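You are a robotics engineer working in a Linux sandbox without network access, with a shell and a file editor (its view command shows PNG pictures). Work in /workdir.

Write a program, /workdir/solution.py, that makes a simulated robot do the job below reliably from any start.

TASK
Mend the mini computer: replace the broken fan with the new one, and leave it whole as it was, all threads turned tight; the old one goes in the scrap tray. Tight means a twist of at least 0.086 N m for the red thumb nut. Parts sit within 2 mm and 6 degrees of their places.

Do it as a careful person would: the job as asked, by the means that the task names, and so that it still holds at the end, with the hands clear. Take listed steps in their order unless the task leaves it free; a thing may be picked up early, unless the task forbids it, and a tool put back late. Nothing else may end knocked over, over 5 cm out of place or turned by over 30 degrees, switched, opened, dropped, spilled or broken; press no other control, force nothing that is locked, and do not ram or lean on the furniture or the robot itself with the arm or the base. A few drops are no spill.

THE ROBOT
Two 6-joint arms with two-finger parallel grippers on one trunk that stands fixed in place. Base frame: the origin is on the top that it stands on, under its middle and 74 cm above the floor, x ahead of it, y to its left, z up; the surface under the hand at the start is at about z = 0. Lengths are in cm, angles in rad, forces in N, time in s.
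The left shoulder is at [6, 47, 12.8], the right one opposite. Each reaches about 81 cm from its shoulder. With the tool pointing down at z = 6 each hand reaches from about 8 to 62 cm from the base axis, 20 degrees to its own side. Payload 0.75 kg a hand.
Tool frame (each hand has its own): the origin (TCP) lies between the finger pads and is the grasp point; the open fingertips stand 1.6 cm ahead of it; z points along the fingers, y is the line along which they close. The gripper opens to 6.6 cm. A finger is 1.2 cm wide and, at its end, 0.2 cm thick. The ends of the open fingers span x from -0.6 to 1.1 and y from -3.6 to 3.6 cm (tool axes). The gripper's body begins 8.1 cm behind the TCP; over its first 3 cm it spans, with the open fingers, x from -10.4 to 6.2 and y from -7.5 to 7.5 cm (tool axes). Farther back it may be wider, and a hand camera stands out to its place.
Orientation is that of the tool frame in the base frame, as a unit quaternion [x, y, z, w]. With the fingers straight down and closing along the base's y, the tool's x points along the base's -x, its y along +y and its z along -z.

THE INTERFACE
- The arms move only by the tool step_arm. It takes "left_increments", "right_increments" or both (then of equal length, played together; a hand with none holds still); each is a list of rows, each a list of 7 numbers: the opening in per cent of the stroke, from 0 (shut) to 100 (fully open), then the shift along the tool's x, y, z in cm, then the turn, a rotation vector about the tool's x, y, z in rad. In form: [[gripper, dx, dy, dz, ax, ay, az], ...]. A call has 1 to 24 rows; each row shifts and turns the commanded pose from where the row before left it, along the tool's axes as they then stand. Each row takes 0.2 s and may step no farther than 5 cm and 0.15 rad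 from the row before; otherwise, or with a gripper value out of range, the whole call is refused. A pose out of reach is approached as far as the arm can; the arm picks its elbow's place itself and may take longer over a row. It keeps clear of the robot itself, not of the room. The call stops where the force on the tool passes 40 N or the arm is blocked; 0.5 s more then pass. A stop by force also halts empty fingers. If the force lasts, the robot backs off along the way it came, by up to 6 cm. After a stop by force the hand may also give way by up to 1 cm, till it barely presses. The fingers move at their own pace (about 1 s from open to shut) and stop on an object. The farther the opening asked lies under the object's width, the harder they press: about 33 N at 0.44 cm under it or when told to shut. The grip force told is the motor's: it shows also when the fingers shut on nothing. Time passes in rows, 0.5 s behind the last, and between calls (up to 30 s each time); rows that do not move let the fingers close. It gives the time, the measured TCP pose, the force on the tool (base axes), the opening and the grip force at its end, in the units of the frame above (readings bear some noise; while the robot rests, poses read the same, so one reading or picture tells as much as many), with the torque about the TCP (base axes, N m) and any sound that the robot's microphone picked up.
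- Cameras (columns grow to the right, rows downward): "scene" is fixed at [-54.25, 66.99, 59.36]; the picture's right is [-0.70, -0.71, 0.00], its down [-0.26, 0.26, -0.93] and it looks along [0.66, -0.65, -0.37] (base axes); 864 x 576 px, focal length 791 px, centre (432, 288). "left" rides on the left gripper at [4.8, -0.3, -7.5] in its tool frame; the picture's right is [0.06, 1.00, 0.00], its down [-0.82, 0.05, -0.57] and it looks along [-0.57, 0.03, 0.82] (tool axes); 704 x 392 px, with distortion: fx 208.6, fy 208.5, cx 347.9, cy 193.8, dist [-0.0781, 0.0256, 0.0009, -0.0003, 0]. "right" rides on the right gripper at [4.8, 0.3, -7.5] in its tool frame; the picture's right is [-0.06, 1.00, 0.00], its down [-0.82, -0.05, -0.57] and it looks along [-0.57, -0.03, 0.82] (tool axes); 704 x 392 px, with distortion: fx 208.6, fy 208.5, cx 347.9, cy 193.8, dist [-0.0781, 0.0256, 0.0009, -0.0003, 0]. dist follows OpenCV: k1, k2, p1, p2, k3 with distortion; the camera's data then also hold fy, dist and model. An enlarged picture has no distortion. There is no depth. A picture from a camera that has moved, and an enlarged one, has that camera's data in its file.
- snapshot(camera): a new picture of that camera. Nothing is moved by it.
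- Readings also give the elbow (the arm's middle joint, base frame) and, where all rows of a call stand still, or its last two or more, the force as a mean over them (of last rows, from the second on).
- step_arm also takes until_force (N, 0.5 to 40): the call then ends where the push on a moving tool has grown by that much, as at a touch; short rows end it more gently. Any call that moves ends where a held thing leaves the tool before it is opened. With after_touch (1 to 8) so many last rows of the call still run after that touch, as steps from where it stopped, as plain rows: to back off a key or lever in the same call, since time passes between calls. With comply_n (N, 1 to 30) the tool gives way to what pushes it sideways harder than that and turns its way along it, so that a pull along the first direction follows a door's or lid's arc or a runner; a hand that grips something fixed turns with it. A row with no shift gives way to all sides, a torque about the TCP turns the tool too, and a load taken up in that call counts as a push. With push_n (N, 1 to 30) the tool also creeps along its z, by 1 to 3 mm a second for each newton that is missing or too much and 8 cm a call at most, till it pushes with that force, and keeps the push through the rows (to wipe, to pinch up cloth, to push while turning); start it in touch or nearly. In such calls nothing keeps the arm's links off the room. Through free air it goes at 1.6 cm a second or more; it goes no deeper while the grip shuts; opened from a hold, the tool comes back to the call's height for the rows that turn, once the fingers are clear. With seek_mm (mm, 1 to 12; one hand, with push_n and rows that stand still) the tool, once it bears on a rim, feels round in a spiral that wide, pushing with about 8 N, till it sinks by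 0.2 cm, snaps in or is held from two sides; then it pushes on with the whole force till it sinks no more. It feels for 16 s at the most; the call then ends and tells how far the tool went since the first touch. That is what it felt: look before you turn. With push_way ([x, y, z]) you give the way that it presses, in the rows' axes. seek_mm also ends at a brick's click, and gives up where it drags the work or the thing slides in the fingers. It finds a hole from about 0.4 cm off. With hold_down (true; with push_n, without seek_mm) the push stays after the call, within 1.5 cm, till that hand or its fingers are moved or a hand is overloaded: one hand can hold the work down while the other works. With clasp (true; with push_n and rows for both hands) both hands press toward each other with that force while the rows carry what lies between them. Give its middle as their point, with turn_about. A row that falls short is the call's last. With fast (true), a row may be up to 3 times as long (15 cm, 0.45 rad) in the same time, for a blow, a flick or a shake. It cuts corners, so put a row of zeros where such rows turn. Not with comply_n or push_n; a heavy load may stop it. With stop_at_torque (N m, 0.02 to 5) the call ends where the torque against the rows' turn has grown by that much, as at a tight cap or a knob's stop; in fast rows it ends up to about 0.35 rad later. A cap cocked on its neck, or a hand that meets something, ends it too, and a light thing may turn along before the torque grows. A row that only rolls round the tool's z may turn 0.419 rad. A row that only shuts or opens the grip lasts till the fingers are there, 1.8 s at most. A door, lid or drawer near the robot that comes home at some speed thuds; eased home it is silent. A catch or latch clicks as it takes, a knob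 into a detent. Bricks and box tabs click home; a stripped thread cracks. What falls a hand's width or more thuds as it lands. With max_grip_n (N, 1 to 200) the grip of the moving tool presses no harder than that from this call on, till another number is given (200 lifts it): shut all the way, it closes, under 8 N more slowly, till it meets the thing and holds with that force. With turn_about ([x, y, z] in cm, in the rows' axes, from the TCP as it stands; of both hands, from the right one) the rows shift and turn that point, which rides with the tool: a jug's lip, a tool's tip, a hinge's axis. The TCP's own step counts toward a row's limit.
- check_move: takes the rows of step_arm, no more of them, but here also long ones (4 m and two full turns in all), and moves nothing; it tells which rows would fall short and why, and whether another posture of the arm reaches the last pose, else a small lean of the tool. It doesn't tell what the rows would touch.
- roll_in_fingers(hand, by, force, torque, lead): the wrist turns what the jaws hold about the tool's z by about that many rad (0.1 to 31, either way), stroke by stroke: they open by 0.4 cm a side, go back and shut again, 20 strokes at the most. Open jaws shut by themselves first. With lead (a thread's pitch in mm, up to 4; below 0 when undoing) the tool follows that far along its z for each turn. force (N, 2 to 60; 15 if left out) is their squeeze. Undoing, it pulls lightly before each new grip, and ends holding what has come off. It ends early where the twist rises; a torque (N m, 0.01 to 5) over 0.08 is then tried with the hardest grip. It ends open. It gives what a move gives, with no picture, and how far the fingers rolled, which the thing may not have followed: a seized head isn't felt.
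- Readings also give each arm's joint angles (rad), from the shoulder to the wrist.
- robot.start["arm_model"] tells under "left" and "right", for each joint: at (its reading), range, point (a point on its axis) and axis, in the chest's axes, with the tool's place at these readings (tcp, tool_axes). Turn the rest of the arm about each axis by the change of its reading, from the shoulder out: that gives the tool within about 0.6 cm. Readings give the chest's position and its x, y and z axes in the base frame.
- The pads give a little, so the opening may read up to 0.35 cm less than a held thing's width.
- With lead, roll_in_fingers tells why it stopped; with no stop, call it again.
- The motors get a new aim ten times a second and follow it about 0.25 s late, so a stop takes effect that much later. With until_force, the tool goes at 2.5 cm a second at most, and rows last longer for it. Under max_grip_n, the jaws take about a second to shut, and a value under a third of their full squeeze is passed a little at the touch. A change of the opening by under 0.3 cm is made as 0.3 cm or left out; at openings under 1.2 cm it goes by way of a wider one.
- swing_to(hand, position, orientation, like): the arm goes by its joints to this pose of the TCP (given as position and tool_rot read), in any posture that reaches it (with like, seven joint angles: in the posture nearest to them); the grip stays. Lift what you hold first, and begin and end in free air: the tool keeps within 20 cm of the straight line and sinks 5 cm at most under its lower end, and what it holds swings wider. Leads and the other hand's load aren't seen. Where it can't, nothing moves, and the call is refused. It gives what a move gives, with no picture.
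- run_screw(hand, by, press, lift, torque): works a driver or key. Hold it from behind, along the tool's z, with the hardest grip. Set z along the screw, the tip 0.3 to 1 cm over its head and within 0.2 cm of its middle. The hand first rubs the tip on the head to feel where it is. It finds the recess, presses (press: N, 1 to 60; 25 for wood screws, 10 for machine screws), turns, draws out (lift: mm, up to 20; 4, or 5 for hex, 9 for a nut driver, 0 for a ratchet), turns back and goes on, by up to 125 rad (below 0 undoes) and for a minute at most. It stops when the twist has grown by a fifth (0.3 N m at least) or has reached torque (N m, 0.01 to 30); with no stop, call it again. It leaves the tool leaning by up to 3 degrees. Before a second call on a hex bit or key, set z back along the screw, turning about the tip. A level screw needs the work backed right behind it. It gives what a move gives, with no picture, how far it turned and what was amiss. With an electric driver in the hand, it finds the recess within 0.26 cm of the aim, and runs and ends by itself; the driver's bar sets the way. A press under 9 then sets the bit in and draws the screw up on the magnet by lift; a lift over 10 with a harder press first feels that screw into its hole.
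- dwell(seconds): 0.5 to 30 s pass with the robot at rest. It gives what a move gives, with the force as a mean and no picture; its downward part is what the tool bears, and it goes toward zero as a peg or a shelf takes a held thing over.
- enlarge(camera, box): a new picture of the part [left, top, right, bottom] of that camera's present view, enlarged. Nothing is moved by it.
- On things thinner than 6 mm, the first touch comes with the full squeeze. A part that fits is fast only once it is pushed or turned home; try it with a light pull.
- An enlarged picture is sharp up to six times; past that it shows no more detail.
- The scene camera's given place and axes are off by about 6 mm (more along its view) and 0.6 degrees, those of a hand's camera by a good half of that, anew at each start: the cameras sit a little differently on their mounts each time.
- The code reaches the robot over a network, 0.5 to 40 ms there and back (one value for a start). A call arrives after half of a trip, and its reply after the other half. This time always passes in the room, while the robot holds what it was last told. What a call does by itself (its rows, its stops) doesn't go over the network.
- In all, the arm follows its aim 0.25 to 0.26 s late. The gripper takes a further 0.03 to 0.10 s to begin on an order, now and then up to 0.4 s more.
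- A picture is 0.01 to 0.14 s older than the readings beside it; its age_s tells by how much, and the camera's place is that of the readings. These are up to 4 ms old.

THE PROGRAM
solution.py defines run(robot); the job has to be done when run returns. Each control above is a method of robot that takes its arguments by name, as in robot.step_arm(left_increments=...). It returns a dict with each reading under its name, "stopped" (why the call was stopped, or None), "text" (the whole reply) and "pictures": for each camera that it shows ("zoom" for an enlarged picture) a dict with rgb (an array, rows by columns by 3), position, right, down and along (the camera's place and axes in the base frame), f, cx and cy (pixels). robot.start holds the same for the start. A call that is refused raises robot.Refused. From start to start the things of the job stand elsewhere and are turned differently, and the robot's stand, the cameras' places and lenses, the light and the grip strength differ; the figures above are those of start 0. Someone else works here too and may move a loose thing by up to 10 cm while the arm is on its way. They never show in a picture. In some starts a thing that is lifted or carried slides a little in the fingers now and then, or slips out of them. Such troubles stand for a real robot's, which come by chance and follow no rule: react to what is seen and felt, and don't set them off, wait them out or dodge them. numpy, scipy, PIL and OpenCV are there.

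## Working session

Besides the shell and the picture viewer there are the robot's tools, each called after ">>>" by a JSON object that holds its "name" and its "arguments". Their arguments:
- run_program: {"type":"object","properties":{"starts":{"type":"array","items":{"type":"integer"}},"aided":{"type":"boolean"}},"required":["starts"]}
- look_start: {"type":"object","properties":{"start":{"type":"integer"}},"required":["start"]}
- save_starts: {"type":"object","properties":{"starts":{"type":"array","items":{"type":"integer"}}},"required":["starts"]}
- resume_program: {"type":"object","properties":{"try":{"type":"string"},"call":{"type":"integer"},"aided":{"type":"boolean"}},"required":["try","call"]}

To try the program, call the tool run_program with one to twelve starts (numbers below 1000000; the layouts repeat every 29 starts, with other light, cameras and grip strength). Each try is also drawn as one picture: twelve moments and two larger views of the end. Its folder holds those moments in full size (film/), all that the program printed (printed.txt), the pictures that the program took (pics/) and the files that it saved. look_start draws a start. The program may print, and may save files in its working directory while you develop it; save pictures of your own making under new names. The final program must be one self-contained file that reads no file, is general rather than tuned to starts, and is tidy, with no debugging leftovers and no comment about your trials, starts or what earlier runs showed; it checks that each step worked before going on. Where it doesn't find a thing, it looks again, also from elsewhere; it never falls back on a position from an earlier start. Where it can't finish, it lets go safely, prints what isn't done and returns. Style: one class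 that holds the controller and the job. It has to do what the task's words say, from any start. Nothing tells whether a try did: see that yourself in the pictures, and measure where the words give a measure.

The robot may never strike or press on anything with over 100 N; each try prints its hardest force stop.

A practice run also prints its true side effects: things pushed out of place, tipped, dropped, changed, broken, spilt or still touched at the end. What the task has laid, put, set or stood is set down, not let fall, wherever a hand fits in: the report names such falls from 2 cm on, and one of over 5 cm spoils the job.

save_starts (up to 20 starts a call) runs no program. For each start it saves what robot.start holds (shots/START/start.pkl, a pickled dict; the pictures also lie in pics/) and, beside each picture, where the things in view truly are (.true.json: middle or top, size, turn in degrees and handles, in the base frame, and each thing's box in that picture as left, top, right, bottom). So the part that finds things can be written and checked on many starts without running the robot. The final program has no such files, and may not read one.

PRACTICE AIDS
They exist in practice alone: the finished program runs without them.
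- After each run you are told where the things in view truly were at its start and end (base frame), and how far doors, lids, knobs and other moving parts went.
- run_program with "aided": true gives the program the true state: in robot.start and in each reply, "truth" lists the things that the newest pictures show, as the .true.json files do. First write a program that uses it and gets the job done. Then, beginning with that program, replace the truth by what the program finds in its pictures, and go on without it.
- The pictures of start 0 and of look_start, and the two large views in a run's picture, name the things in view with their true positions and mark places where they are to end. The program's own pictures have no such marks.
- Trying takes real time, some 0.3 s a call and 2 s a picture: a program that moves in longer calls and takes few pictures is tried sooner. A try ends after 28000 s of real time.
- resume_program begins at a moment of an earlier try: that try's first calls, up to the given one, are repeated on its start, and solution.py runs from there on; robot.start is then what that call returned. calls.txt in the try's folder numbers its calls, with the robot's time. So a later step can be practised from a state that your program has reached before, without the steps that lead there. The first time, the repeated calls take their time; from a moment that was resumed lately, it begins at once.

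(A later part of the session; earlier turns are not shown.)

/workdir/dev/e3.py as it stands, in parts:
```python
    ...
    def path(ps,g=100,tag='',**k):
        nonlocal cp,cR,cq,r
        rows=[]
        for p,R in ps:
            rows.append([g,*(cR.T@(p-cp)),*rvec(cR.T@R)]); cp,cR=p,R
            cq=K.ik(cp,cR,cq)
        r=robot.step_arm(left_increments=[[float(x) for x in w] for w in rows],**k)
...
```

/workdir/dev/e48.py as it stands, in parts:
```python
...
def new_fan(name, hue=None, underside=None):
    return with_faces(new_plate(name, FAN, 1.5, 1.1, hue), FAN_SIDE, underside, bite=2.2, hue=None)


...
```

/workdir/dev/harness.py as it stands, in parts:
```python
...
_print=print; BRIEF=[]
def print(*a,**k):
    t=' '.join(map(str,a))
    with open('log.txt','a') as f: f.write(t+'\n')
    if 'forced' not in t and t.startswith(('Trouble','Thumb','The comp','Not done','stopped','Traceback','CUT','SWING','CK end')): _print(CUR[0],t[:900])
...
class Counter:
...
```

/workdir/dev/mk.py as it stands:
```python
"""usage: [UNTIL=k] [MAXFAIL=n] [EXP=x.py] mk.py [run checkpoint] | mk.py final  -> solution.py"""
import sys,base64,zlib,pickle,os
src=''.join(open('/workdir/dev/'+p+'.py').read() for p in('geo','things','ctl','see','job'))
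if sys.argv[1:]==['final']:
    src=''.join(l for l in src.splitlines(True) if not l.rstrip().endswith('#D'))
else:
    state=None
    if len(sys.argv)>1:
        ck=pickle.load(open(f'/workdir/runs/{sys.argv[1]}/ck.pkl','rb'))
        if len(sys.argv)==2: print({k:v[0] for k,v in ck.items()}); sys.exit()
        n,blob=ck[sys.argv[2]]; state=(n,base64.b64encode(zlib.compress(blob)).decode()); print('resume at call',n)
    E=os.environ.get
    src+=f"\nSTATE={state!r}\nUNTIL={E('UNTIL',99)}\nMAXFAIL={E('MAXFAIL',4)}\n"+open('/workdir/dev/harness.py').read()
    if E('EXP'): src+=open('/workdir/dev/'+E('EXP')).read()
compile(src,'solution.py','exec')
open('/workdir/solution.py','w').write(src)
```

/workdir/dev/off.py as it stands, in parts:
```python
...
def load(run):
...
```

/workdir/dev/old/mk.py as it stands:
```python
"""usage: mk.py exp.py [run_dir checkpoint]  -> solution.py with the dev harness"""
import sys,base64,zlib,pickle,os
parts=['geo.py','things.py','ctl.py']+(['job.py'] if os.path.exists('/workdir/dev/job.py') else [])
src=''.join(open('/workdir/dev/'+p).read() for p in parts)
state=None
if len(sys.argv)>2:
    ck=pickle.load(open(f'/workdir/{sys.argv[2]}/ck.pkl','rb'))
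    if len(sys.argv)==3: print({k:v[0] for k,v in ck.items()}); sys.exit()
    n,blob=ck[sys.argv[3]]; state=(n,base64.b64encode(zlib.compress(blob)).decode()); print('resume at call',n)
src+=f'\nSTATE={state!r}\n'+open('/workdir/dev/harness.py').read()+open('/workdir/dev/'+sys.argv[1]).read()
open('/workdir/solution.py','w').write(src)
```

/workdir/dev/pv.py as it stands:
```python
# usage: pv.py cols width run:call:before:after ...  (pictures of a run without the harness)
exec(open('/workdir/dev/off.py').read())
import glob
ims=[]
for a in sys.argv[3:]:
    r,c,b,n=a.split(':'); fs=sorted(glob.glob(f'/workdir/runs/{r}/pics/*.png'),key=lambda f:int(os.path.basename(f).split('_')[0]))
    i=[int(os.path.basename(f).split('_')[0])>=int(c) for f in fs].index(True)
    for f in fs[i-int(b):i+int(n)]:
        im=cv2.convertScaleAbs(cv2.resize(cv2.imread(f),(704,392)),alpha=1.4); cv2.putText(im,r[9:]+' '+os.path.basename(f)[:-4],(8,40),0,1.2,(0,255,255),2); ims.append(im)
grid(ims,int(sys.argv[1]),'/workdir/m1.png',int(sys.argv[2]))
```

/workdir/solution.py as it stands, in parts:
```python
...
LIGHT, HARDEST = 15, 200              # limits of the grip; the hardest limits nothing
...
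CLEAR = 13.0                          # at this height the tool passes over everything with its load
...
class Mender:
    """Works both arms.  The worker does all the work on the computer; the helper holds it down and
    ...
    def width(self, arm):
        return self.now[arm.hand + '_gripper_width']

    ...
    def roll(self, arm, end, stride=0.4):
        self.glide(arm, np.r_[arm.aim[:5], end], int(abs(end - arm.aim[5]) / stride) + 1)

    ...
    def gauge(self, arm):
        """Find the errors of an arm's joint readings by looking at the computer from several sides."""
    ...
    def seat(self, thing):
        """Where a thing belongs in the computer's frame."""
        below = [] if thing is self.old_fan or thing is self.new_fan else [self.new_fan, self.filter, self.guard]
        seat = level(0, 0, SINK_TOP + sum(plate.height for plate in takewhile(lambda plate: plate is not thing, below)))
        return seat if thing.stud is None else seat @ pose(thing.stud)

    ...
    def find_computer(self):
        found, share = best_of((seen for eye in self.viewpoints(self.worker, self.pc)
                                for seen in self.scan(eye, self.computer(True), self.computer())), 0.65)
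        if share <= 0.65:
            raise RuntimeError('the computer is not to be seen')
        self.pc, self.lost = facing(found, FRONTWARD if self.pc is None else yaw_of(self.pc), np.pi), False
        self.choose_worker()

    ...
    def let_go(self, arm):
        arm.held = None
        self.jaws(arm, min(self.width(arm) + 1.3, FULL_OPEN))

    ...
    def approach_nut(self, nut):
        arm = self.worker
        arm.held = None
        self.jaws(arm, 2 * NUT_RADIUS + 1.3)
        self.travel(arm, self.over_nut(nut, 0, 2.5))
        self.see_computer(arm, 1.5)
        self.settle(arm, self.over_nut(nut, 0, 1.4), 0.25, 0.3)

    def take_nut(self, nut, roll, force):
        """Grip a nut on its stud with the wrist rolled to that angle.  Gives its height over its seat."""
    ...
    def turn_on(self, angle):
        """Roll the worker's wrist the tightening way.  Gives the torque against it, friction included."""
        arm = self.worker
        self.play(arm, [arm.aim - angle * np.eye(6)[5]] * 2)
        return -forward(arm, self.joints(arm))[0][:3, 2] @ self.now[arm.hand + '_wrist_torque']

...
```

```bash
cd /workdir && md5sum solution.py; ls -d runs/04[0-3]* | tr '\n' ' '; echo; ls dev/*.py | tr '\n' ' '; echo; for r in runs/040* runs/041* runs/043*; do echo == $r; head -c 600 $r/printed.txt; sed -n '/^def exp(m): m.mend/,$p' $r/solution.py | tail -n +10 | head -40; done; grep -v -E "^ pc|settle" runs/043*/log.txt | cut -c1-250 | tail -20
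```

```text
11f4c705fe643e7f6681819ccee87d07  solution.py
runs/040_start40 runs/041_start45 runs/042_start122 runs/042_start151 runs/042_start33 runs/042_start37 runs/042_start48 runs/042_start57 runs/042_start63 runs/042_start64 runs/042_start66 runs/042_start69 runs/042_start93 runs/042_start98 runs/043_start98 
dev/a1.py dev/a2.py dev/a3.py dev/a4.py dev/a5.py dev/a6.py dev/a7.py dev/b1.py dev/b2.py dev/b3.py dev/b4.py dev/b5.py dev/b6.py dev/b7.py dev/both.py dev/c1.py dev/c2.py dev/c3.py dev/c4.py dev/c5.py dev/ctl.py dev/e1.py dev/e2.py dev/e3.py dev/e4.py dev/e47.py dev/e47b.py dev/e48.py dev/f1.py dev/f2.py dev/g1.py dev/g10.py dev/g2.py dev/g3.py dev/g4.py dev/g5.py dev/g6.py dev/g7.py dev/g7b.py dev/g8.py dev/g9.py dev/geo.py dev/harness.py dev/job.py dev/kin.py dev/lag.py dev/lint.py dev/mk.py dev/mont.py dev/off.py dev/p1.py dev/p10.py dev/p11.py dev/p12.py dev/p13.py dev/p14.py dev/p15.py dev/p16.py dev/p17.py dev/p18.py dev/p2.py dev/p3.py dev/p4.py dev/p5.py dev/p6.py dev/p7.py dev/p8.py dev/p9.py dev/pcm.py dev/pv.py dev/s2.py dev/see.py dev/sl.py dev/sub.py dev/t46.py dev/things.py dev/v.py dev/vis0.py dev/vv.py dev/x.py dev/x1.py dev/x10.py dev/x11.py dev/x12.py dev/x13.py dev/x14.py dev/x2.py dev/x3.py dev/x4.py dev/x5.py dev/x6.py dev/x7.py dev/x8.py dev/x9.py dev/y1.py dev/y2.py dev/z1.py dev/z2.py dev/z3.py dev/z4.py dev/z5.py dev/z6.py dev/z7.py dev/z8.py dev/z9.py 
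== runs/040_start40
1.0 21 rms [0.92 1.72 4.23 0.17 0.5  0.21] side [5.9 1.3 2.4 2.1 1.  1.  0.5 1.1 2.1 1.4 0.3 1.1 0.9 2.8 1.4 0.4 0.7 0.7] z [ 9.1 -5.  -2.5 -1.7  2.1  1.   4.9  1.1  0.  -3.2 -2.4 -0.1  3.9 -8.1 -5.5  6.1 -0.3 -3.4]
1.4 21 rms [1.01 1.13 3.9  0.09 0.42 0.14] side [0.7 0.6 0.9 1.8 1.4 1.2 2.7 1.7 2.7 0.8 0.7 1.8 0.6 0.7 1.4 0.3 2.2 1.9] z [ 2.4 -2.6  0.1 -2.8  7.8  3.5 -2.7  0.8  3.2  1.8  3.   0.8 -4.1  8.7  3.8  6.1 -0.8 -2.2]
1.8 21 rms [1.09 0.85 4.46 0.11 0.29 0.15] side [0.2 0.8 1.2 2.1 0.9 0.9 0.8 0.9 0.4 0.7 1.1 0.6 3.1 0.6 0.8 2.5 2.  1.4] z [ 1.6 -1.5 -2.  -6.  -3.9  3.8 -4.9  2.3  7.    pickle.dump(CK,open('ck.pkl','wb')); pickle.dump(VIEWS,open('views.pkl','wb'))
def exp(m):
    arm=m.worker; nut=m.nuts[1]
    m.jaws(arm,2.9)
    m.travel(arm,m.over_nut(nut,0,4.0))
    goal=m.over_nut(nut,0,3.5)
    for size,rows in ((1.0,21),(1.4,21),(1.8,21),(1.4,45),(1.0,21)):
        M=[]
        for rep in range(3):
            m.move(arm,level(0.4*(rep-1),0.3,0.7)@goal,0.5)
            for n in range(6):
                m.shake(arm,m.aim_for(arm,goal),size,rows)
                arm.aim=arm.aim+(m.joints(arm)-arm.aim)*max(0.8/(n+1),0.25)
                M.append(twist(inv(goal)@m.tool(arm))*MM)
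        M=np.array(M); _print(size,rows,'rms',np.sqrt((M**2).mean(0)).round(2),'side',np.linalg.norm(M*(1,1,0,.35,.35,.35),axis=1).round(1),'z',M[:,2].round(1))
== runs/041_start45
6 stopped
6 CK end call 422 t 1041.4 real 821
    pickle.dump(CK,open('ck.pkl','wb')); pickle.dump(VIEWS,open('views.pkl','wb'))
== runs/043_start98
friction [0.07 0.08 0.06 0.05 0.04 0.07 0.05 0.06 0.04 0.05] 
undo [ 0.18  0.12  0.16  0.1   0.12  0.09  0.12  0.08  0.05  0.08  0.07  0.03  0.06  0.04  0.02  0.03  0.01  0.04  0.01  0.01 -0.03  0.08  0.04  0.02  0.01  0.04 -0.01  0.03 -0.02  0.02 -0.02  0.02  0.    0.01] 
angle [0.04 0.09 0.14 0.19 0.24 0.29 0.34 0.39 0.44 0.49 0.54 0.59 0.64 0.69 0.74 0.79 0.84 0.89 0.93 1.   1.04 1.09 1.14 1.18 1.24 1.28 1.34 1.39 1.44 1.49 1.54 1.59 1.64 1.69]
friction [0.03 0.06 0.07 0.04 0.04 0.06 0.08 0.06 0.05 0.03] 
undo [ 0.19  0.15  0.11  0.1   0.18  0.18  0.2   0.15  0.12  0.11  0.1   0.09  0.14  0    pickle.dump(CK,open('ck.pkl','wb')); pickle.dump(VIEWS,open('views.pkl','wb'))
def exp(m):
    arm=m.worker
    for nut in m.nuts:
        m.approach_nut(nut)
        m.roll(arm,-1.5)
        fr=[-m.turn_on(-0.08) for _ in range(10)]
        m.take_nut(nut,-1.5,HARDEST)
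        tw=[]; q=[]
        for k in range(34):
            tw.append(-m.turn_on(-0.05)-np.mean(fr[1:])); q.append(m.joints(arm)[5]+1.5)
        _print('friction',np.round(fr,2),'\nundo',np.round(tw,2),'\nangle',np.round(q,2))
        m.let_go(arm); m.rise(arm,CLEAR)
  nut [0.029 0.042 0.103] 0.88
  shut 1.45 33.7 [ 0.1 -0.2 19.6]
  nut [ 0.046  0.02  -0.006] 0.91
  shut 1.47 32.3 [ 0.3 -0.1 20.2]
CK end call 1119 t 2364.0 real 2090
```

```bash
cd /workdir && for s in 243 236 242 256 247; do echo == $s; grep -n -i -E "left the tool|reach|thud|sound|stopped" runs/055_start$s/calls.txt | cut -c1-220 | head -5; done; head -3 runs/055_start243/calls.txt | cut -c1-250; tail -3 runs/055_start243/calls.txt | cut -c1-250; ls runs/055_start243/pics | tail -4; ls runs/055_start243/film
```

```text
== 243
== 236
== 242
== 256
== 247
1 3.6 s step_arm
2 6.3 s step_arm
3 6.3 s snapshot
1073 2563.8 s enlarge
1074 2565.4 s step_arm
1075 2570.2 s step_arm
995_zoom.json
995_zoom.png
999_zoom.json
999_zoom.png
00_0s.png
01_71s.png
02_107s.png
03_237s.png
04_381s.png
05_688s.png
06_851s.png
07_1165s.png
08_1443s.png
09_1980s.png
10_2310s.png
11_2570s.png
```

```bash
cd /workdir && python3 - <<'E'
import glob,os
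for s in (243,236):
    n=sorted(int(os.path.basename(f).split('_')[0]) for f in glob.glob(f'runs/055_start{s}/pics/*.png'))
    print(s,[(k,os.path.basename(glob.glob(f'runs/055_start{s}/pics/*{k:03d}_*.png')[0])[-8:-4]) for k in n if k>(860 if s==243 else 780)])
E
python3 dev/pv.py 6 330 055_start243:1073:47:1
```

```text
243 [(862, 'zoom'), (866, 'zoom'), (870, 'zoom'), (873, 'zoom'), (881, 'zoom'), (889, 'zoom'), (892, 'zoom'), (900, 'zoom'), (906, 'zoom'), (909, 'zoom'), (914, 'left'), (915, 'zoom'), (916, 'zoom'), (917, 'zoom'), (918, 'zoom'), (921, 'zoom'), (924, 'zoom'), (926, 'zoom'), (931, 'zoom'), (935, 'zoom'), (945, 'zoom'), (949, 'zoom'), (952, 'zoom'), (957, 'zoom'), (960, 'zoom'), (964, 'zoom'), (969, 'zoom'), (972, 'zoom'), (979, 'zoom'), (984, 'zoom'), (995, 'zoom'), (999, 'zoom'), (1010, 'zoom'), (1016, 'zoom'), (1022, 'zoom'), (1033, 'zoom'), (1048, 'zoom'), (1057, 'zoom'), (1066, 'zoom'), (1073, 'zoom'), (1088, 'zoom'), (1116, 'zoom'), (1144, 'zoom')]
236 [(785, 'zoom'), (789, 'zoom'), (792, 'zoom'), (797, 'zoom'), (800, 'zoom'), (812, 'zoom'), (816, 'zoom'), (821, 'zoom'), (824, 'zoom'), (830, 'zoom'), (834, 'zoom'), (840, 'zoom'), (844, 'zoom'), (853, 'zoom'), (856, 'zoom'), (862, 'zoom'), (865, 'zoom'), (873, 'zoom'), (879, 'zoom'), (890, 'zoom'), (894, 'zoom'), (896, 'zoom'), (902, 'zoom'), (905, 'zoom'), (911, 'zoom'), (916, 'zoom'), (919, 'zoom'), (925, 'zoom'), (931, 'zoom'), (935, 'zoom'), (944, 'zoom'), (953, 'zoom'), (964, 'zoom'), (972, 'zoom'), (979, 'zoom'), (998, 'zoom'), (1030, 'zoom'), (1061, 'zoom')]
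```

View /workdir/m1.png

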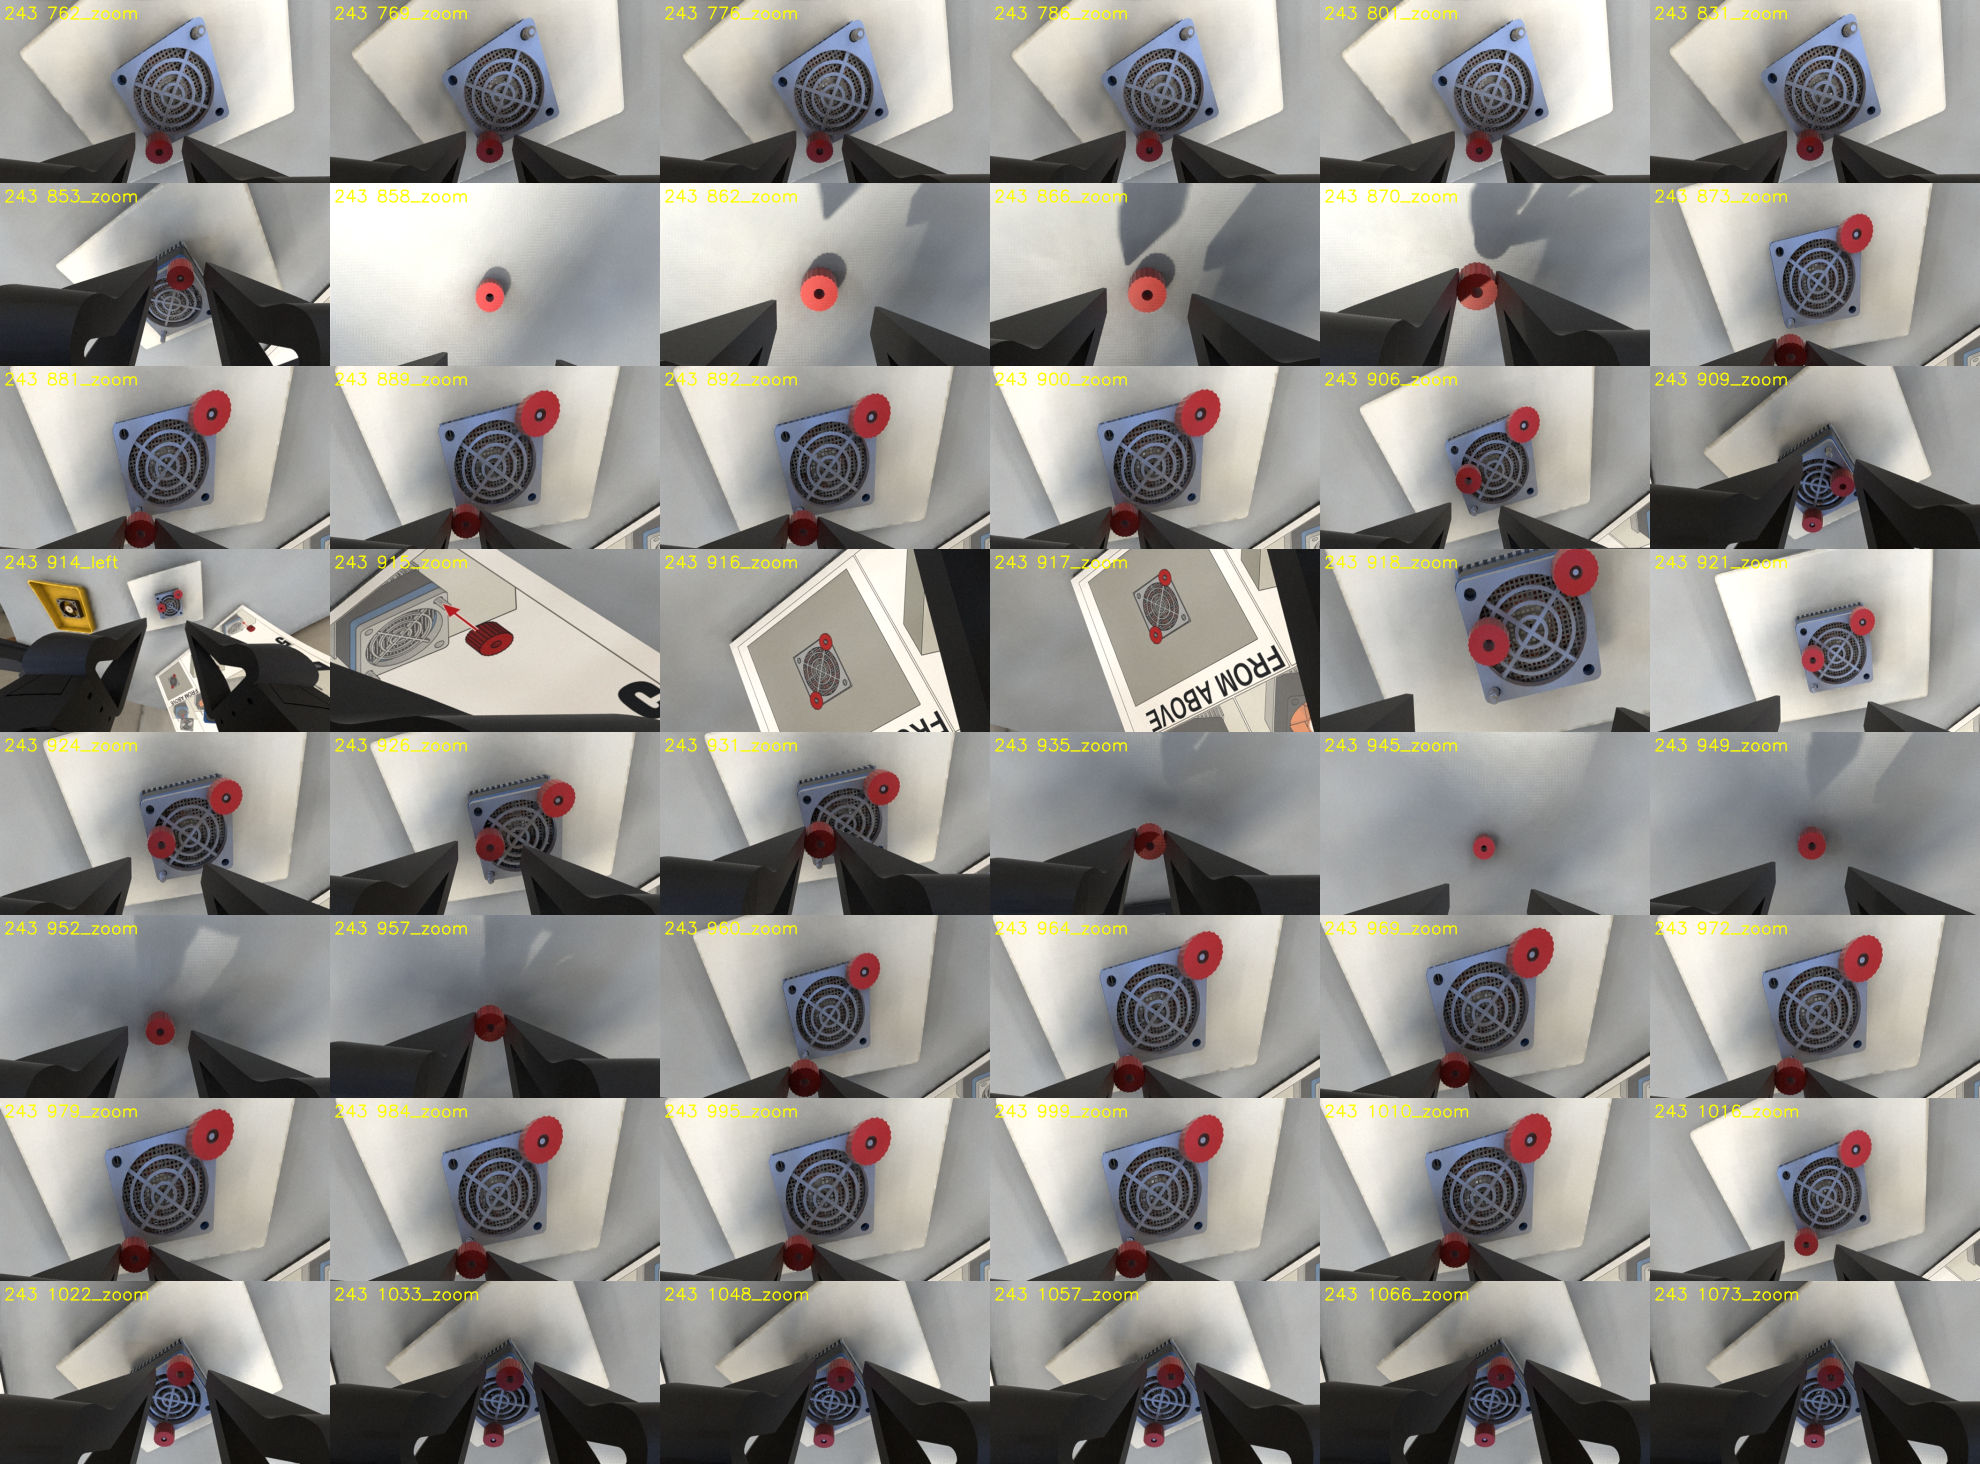

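```bash
cd /workdir && python3 - <<'E'
import pickle,numpy as np
a=[pickle.load(open(f'shots/{k}/start.pkl','rb'))['arm_model'] for k in (6,19)]
def plain(x): return {k:plain(v) for k,v in x.items()} if isinstance(x,dict) else np.asarray(x).tolist() if not isinstance(x,str) else x
open('dev/z10.py','w').write(f"\nMODEL={plain(a[0])!r}\n"+'''
def run(robot):
    robot.start.setdefault('arm_model',MODEL)
    m=Mender(Counter(robot,0))
    m.old_fan.place=None; m.new_fan.place=m.seat(m.new_fan)
    for arm in m.arms: arm.opening=m.width(arm); arm.parked=True
    m.find_computer(); arm=m.worker; m.gauge(arm)
    for nut in m.nuts:
        m.approach_nut(nut)
        m.roll(arm,-1.5)
        fr=[-m.turn_on(-0.08) for _ in range(10)]
        rise=m.take_nut(nut,-1.5,HARDEST)
        tw=[-m.turn_on(-0.05)-np.mean(fr[1:]) for k in range(24)]
        _print('nut at',(m.pc@nut.place)[:2,3].round(1),'rise mm',round(rise*10,2),'friction',np.mean(fr[1:]).round(3),'undo',np.round(tw,2))
        m.let_go(arm); m.rise(arm,CLEAR)
''')
E
EXP=z10.py python3 dev/mk.py
```

```text
(no output)
```

>>> {"name": "resume_program", "arguments": {"try": "055_start238", "call": 916}}

```text
start 238: the program ran to its end; ended at 2499 s after 119 calls; force stops 0; side effects: none; picture: runs/056_start238/film.png
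truly, at the start (base frame, cm): mini computer middle [34.5, -0.6, 4.4], turned -98.0 degrees; new fan middle [14.4, -1.6, 0.8], turned 46.0 degrees; dust filter middle [34.5, -0.6, 7.0], turned -98.0 degrees; finger guard middle [34.5, -0.6, 7.5], turned -98.0 degrees; red thumb nut middle [32.8, 1.6, 8.3], turned -98.0 degrees; red thumb nut middle [36.3, -2.9, 8.3], turned -98.0 degrees; broken fan middle [34.5, -0.6, 5.9], turned -98.0 degrees; scrap tray top [34.8, -19.6, 0.4], turned -54.0 degrees; scrap tray middle [34.8, -19.6, 1.4], turned -54.0 degrees; leaflet middle [58.3, 7.3, 13.3], turned -82.0 degrees
truly, at the end (base frame, cm): mini computer middle [33.9, -1.0, 4.4], turned -94.0 degrees; new fan middle [33.9, -1.0, 6.0], turned -94.0 degrees; dust filter middle [33.9, -1.0, 7.0], turned -95.0 degrees; finger guard middle [33.9, -1.0, 7.5], turned -95.0 degrees; red thumb nut middle [32.1, 1.1, 8.3], turned 171.0 degrees; red thumb nut middle [35.8, -3.1, 8.3], turned -65.0 degrees; broken fan middle [33.4, -20.2, 1.2], turned -54.0 degrees; scrap tray top [34.8, -19.6, 0.4], turned -54.0 degrees; scrap tray middle [34.8, -19.6, 1.4], turned -54.0 degrees; leaflet middle [58.3, 7.3, 13.3], turned -82.0 degrees
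nut at [32.6  1.1] rise mm 1.15 friction 0.044 undo [0.19 0.15 0.19 0.16 0.12 0.11 0.12 0.08 0.05 0.06 0.04 0.01 0.02 0.03 0.04 0.03 0.   0.   0.03 0.03 0.02 0.02 0.   0.04]
nut at [36.1 -3.2] rise mm 0.24 friction 0.043 undo [0.21 0.14 0.12 0.18 0.17 0.11 0.13 0.14 0.1  0.1  0.06 0.04 0.06 0.07 0.07 0.02 0.02 0.05 0.05 0.02 0.02 0.05 0.01 0.02]
```

```bash
cd /workdir && cp dev/old/v51/solution.py solution.py && md5sum solution.py
```

```text
11f4c705fe643e7f6681819ccee87d07  solution.py
```

```bash
cd /workdir && md5sum solution.py dev/old/v51/solution.py runs/055_start256/solution.py; python3 dev/pv.py 6 330 055_start236:785:0:30
```

```text
11f4c705fe643e7f6681819ccee87d07  solution.py
11f4c705fe643e7f6681819ccee87d07  dev/old/v51/solution.py
11f4c705fe643e7f6681819ccee87d07  runs/055_start256/solution.py
```

View /workdir/m1.png

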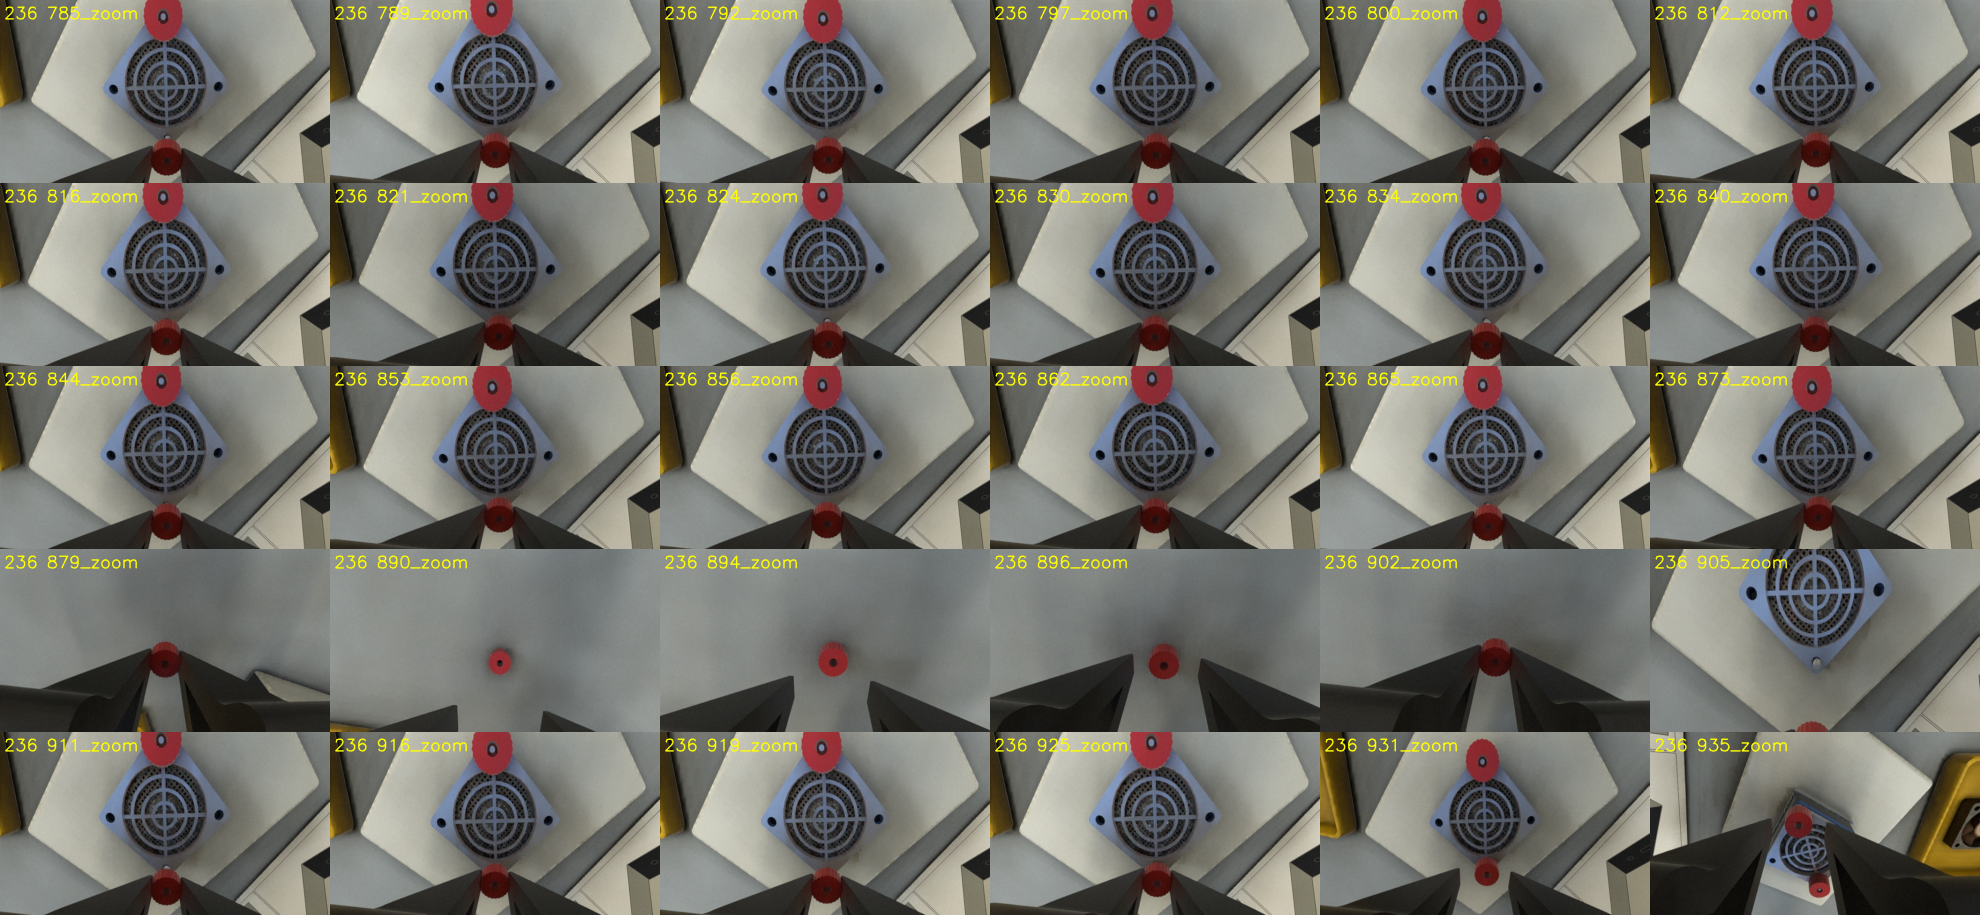

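View /workdir/runs/055_start256/film.png

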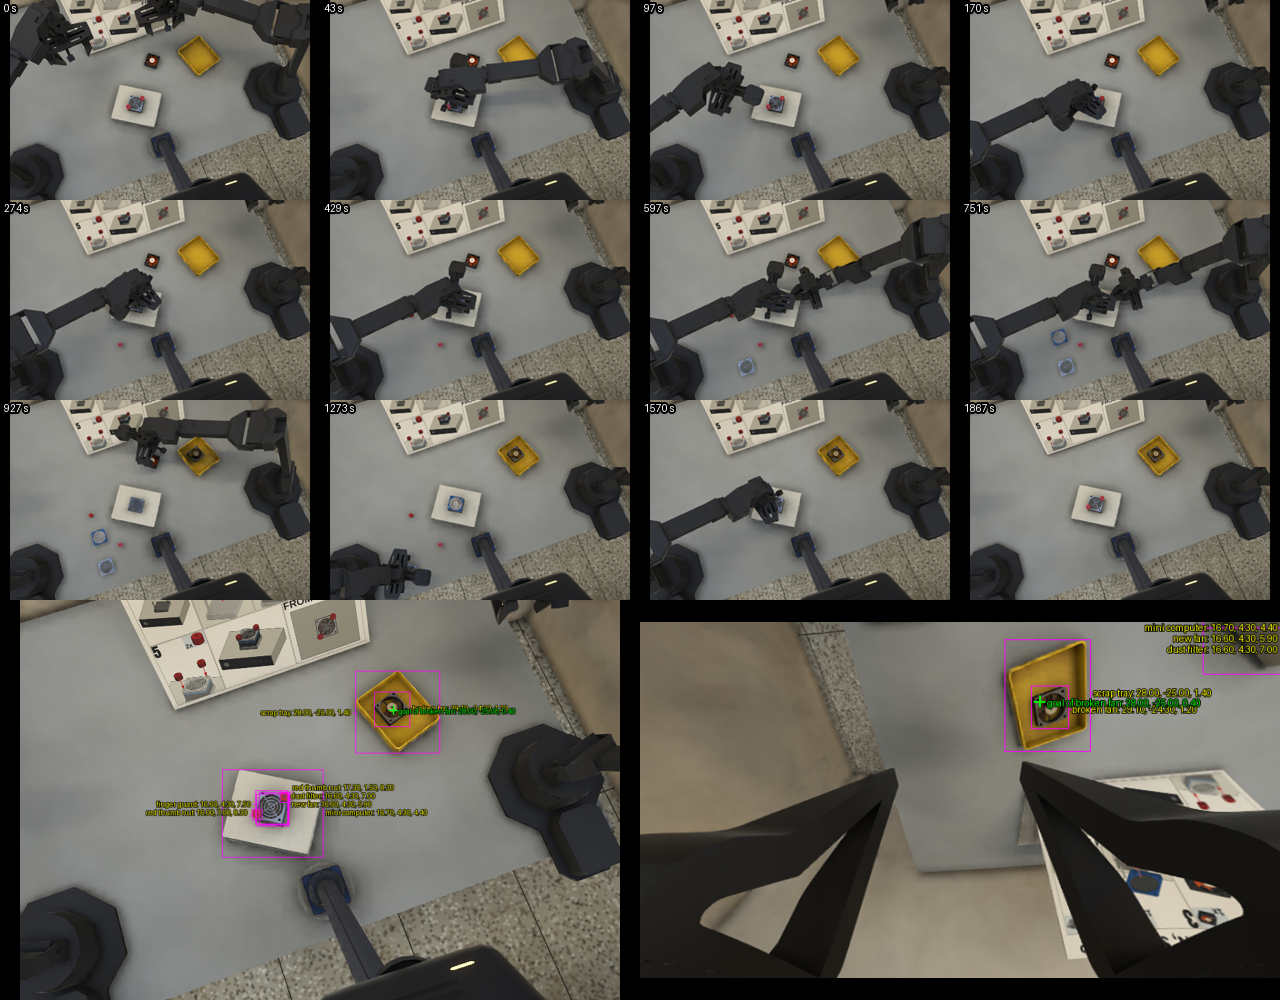

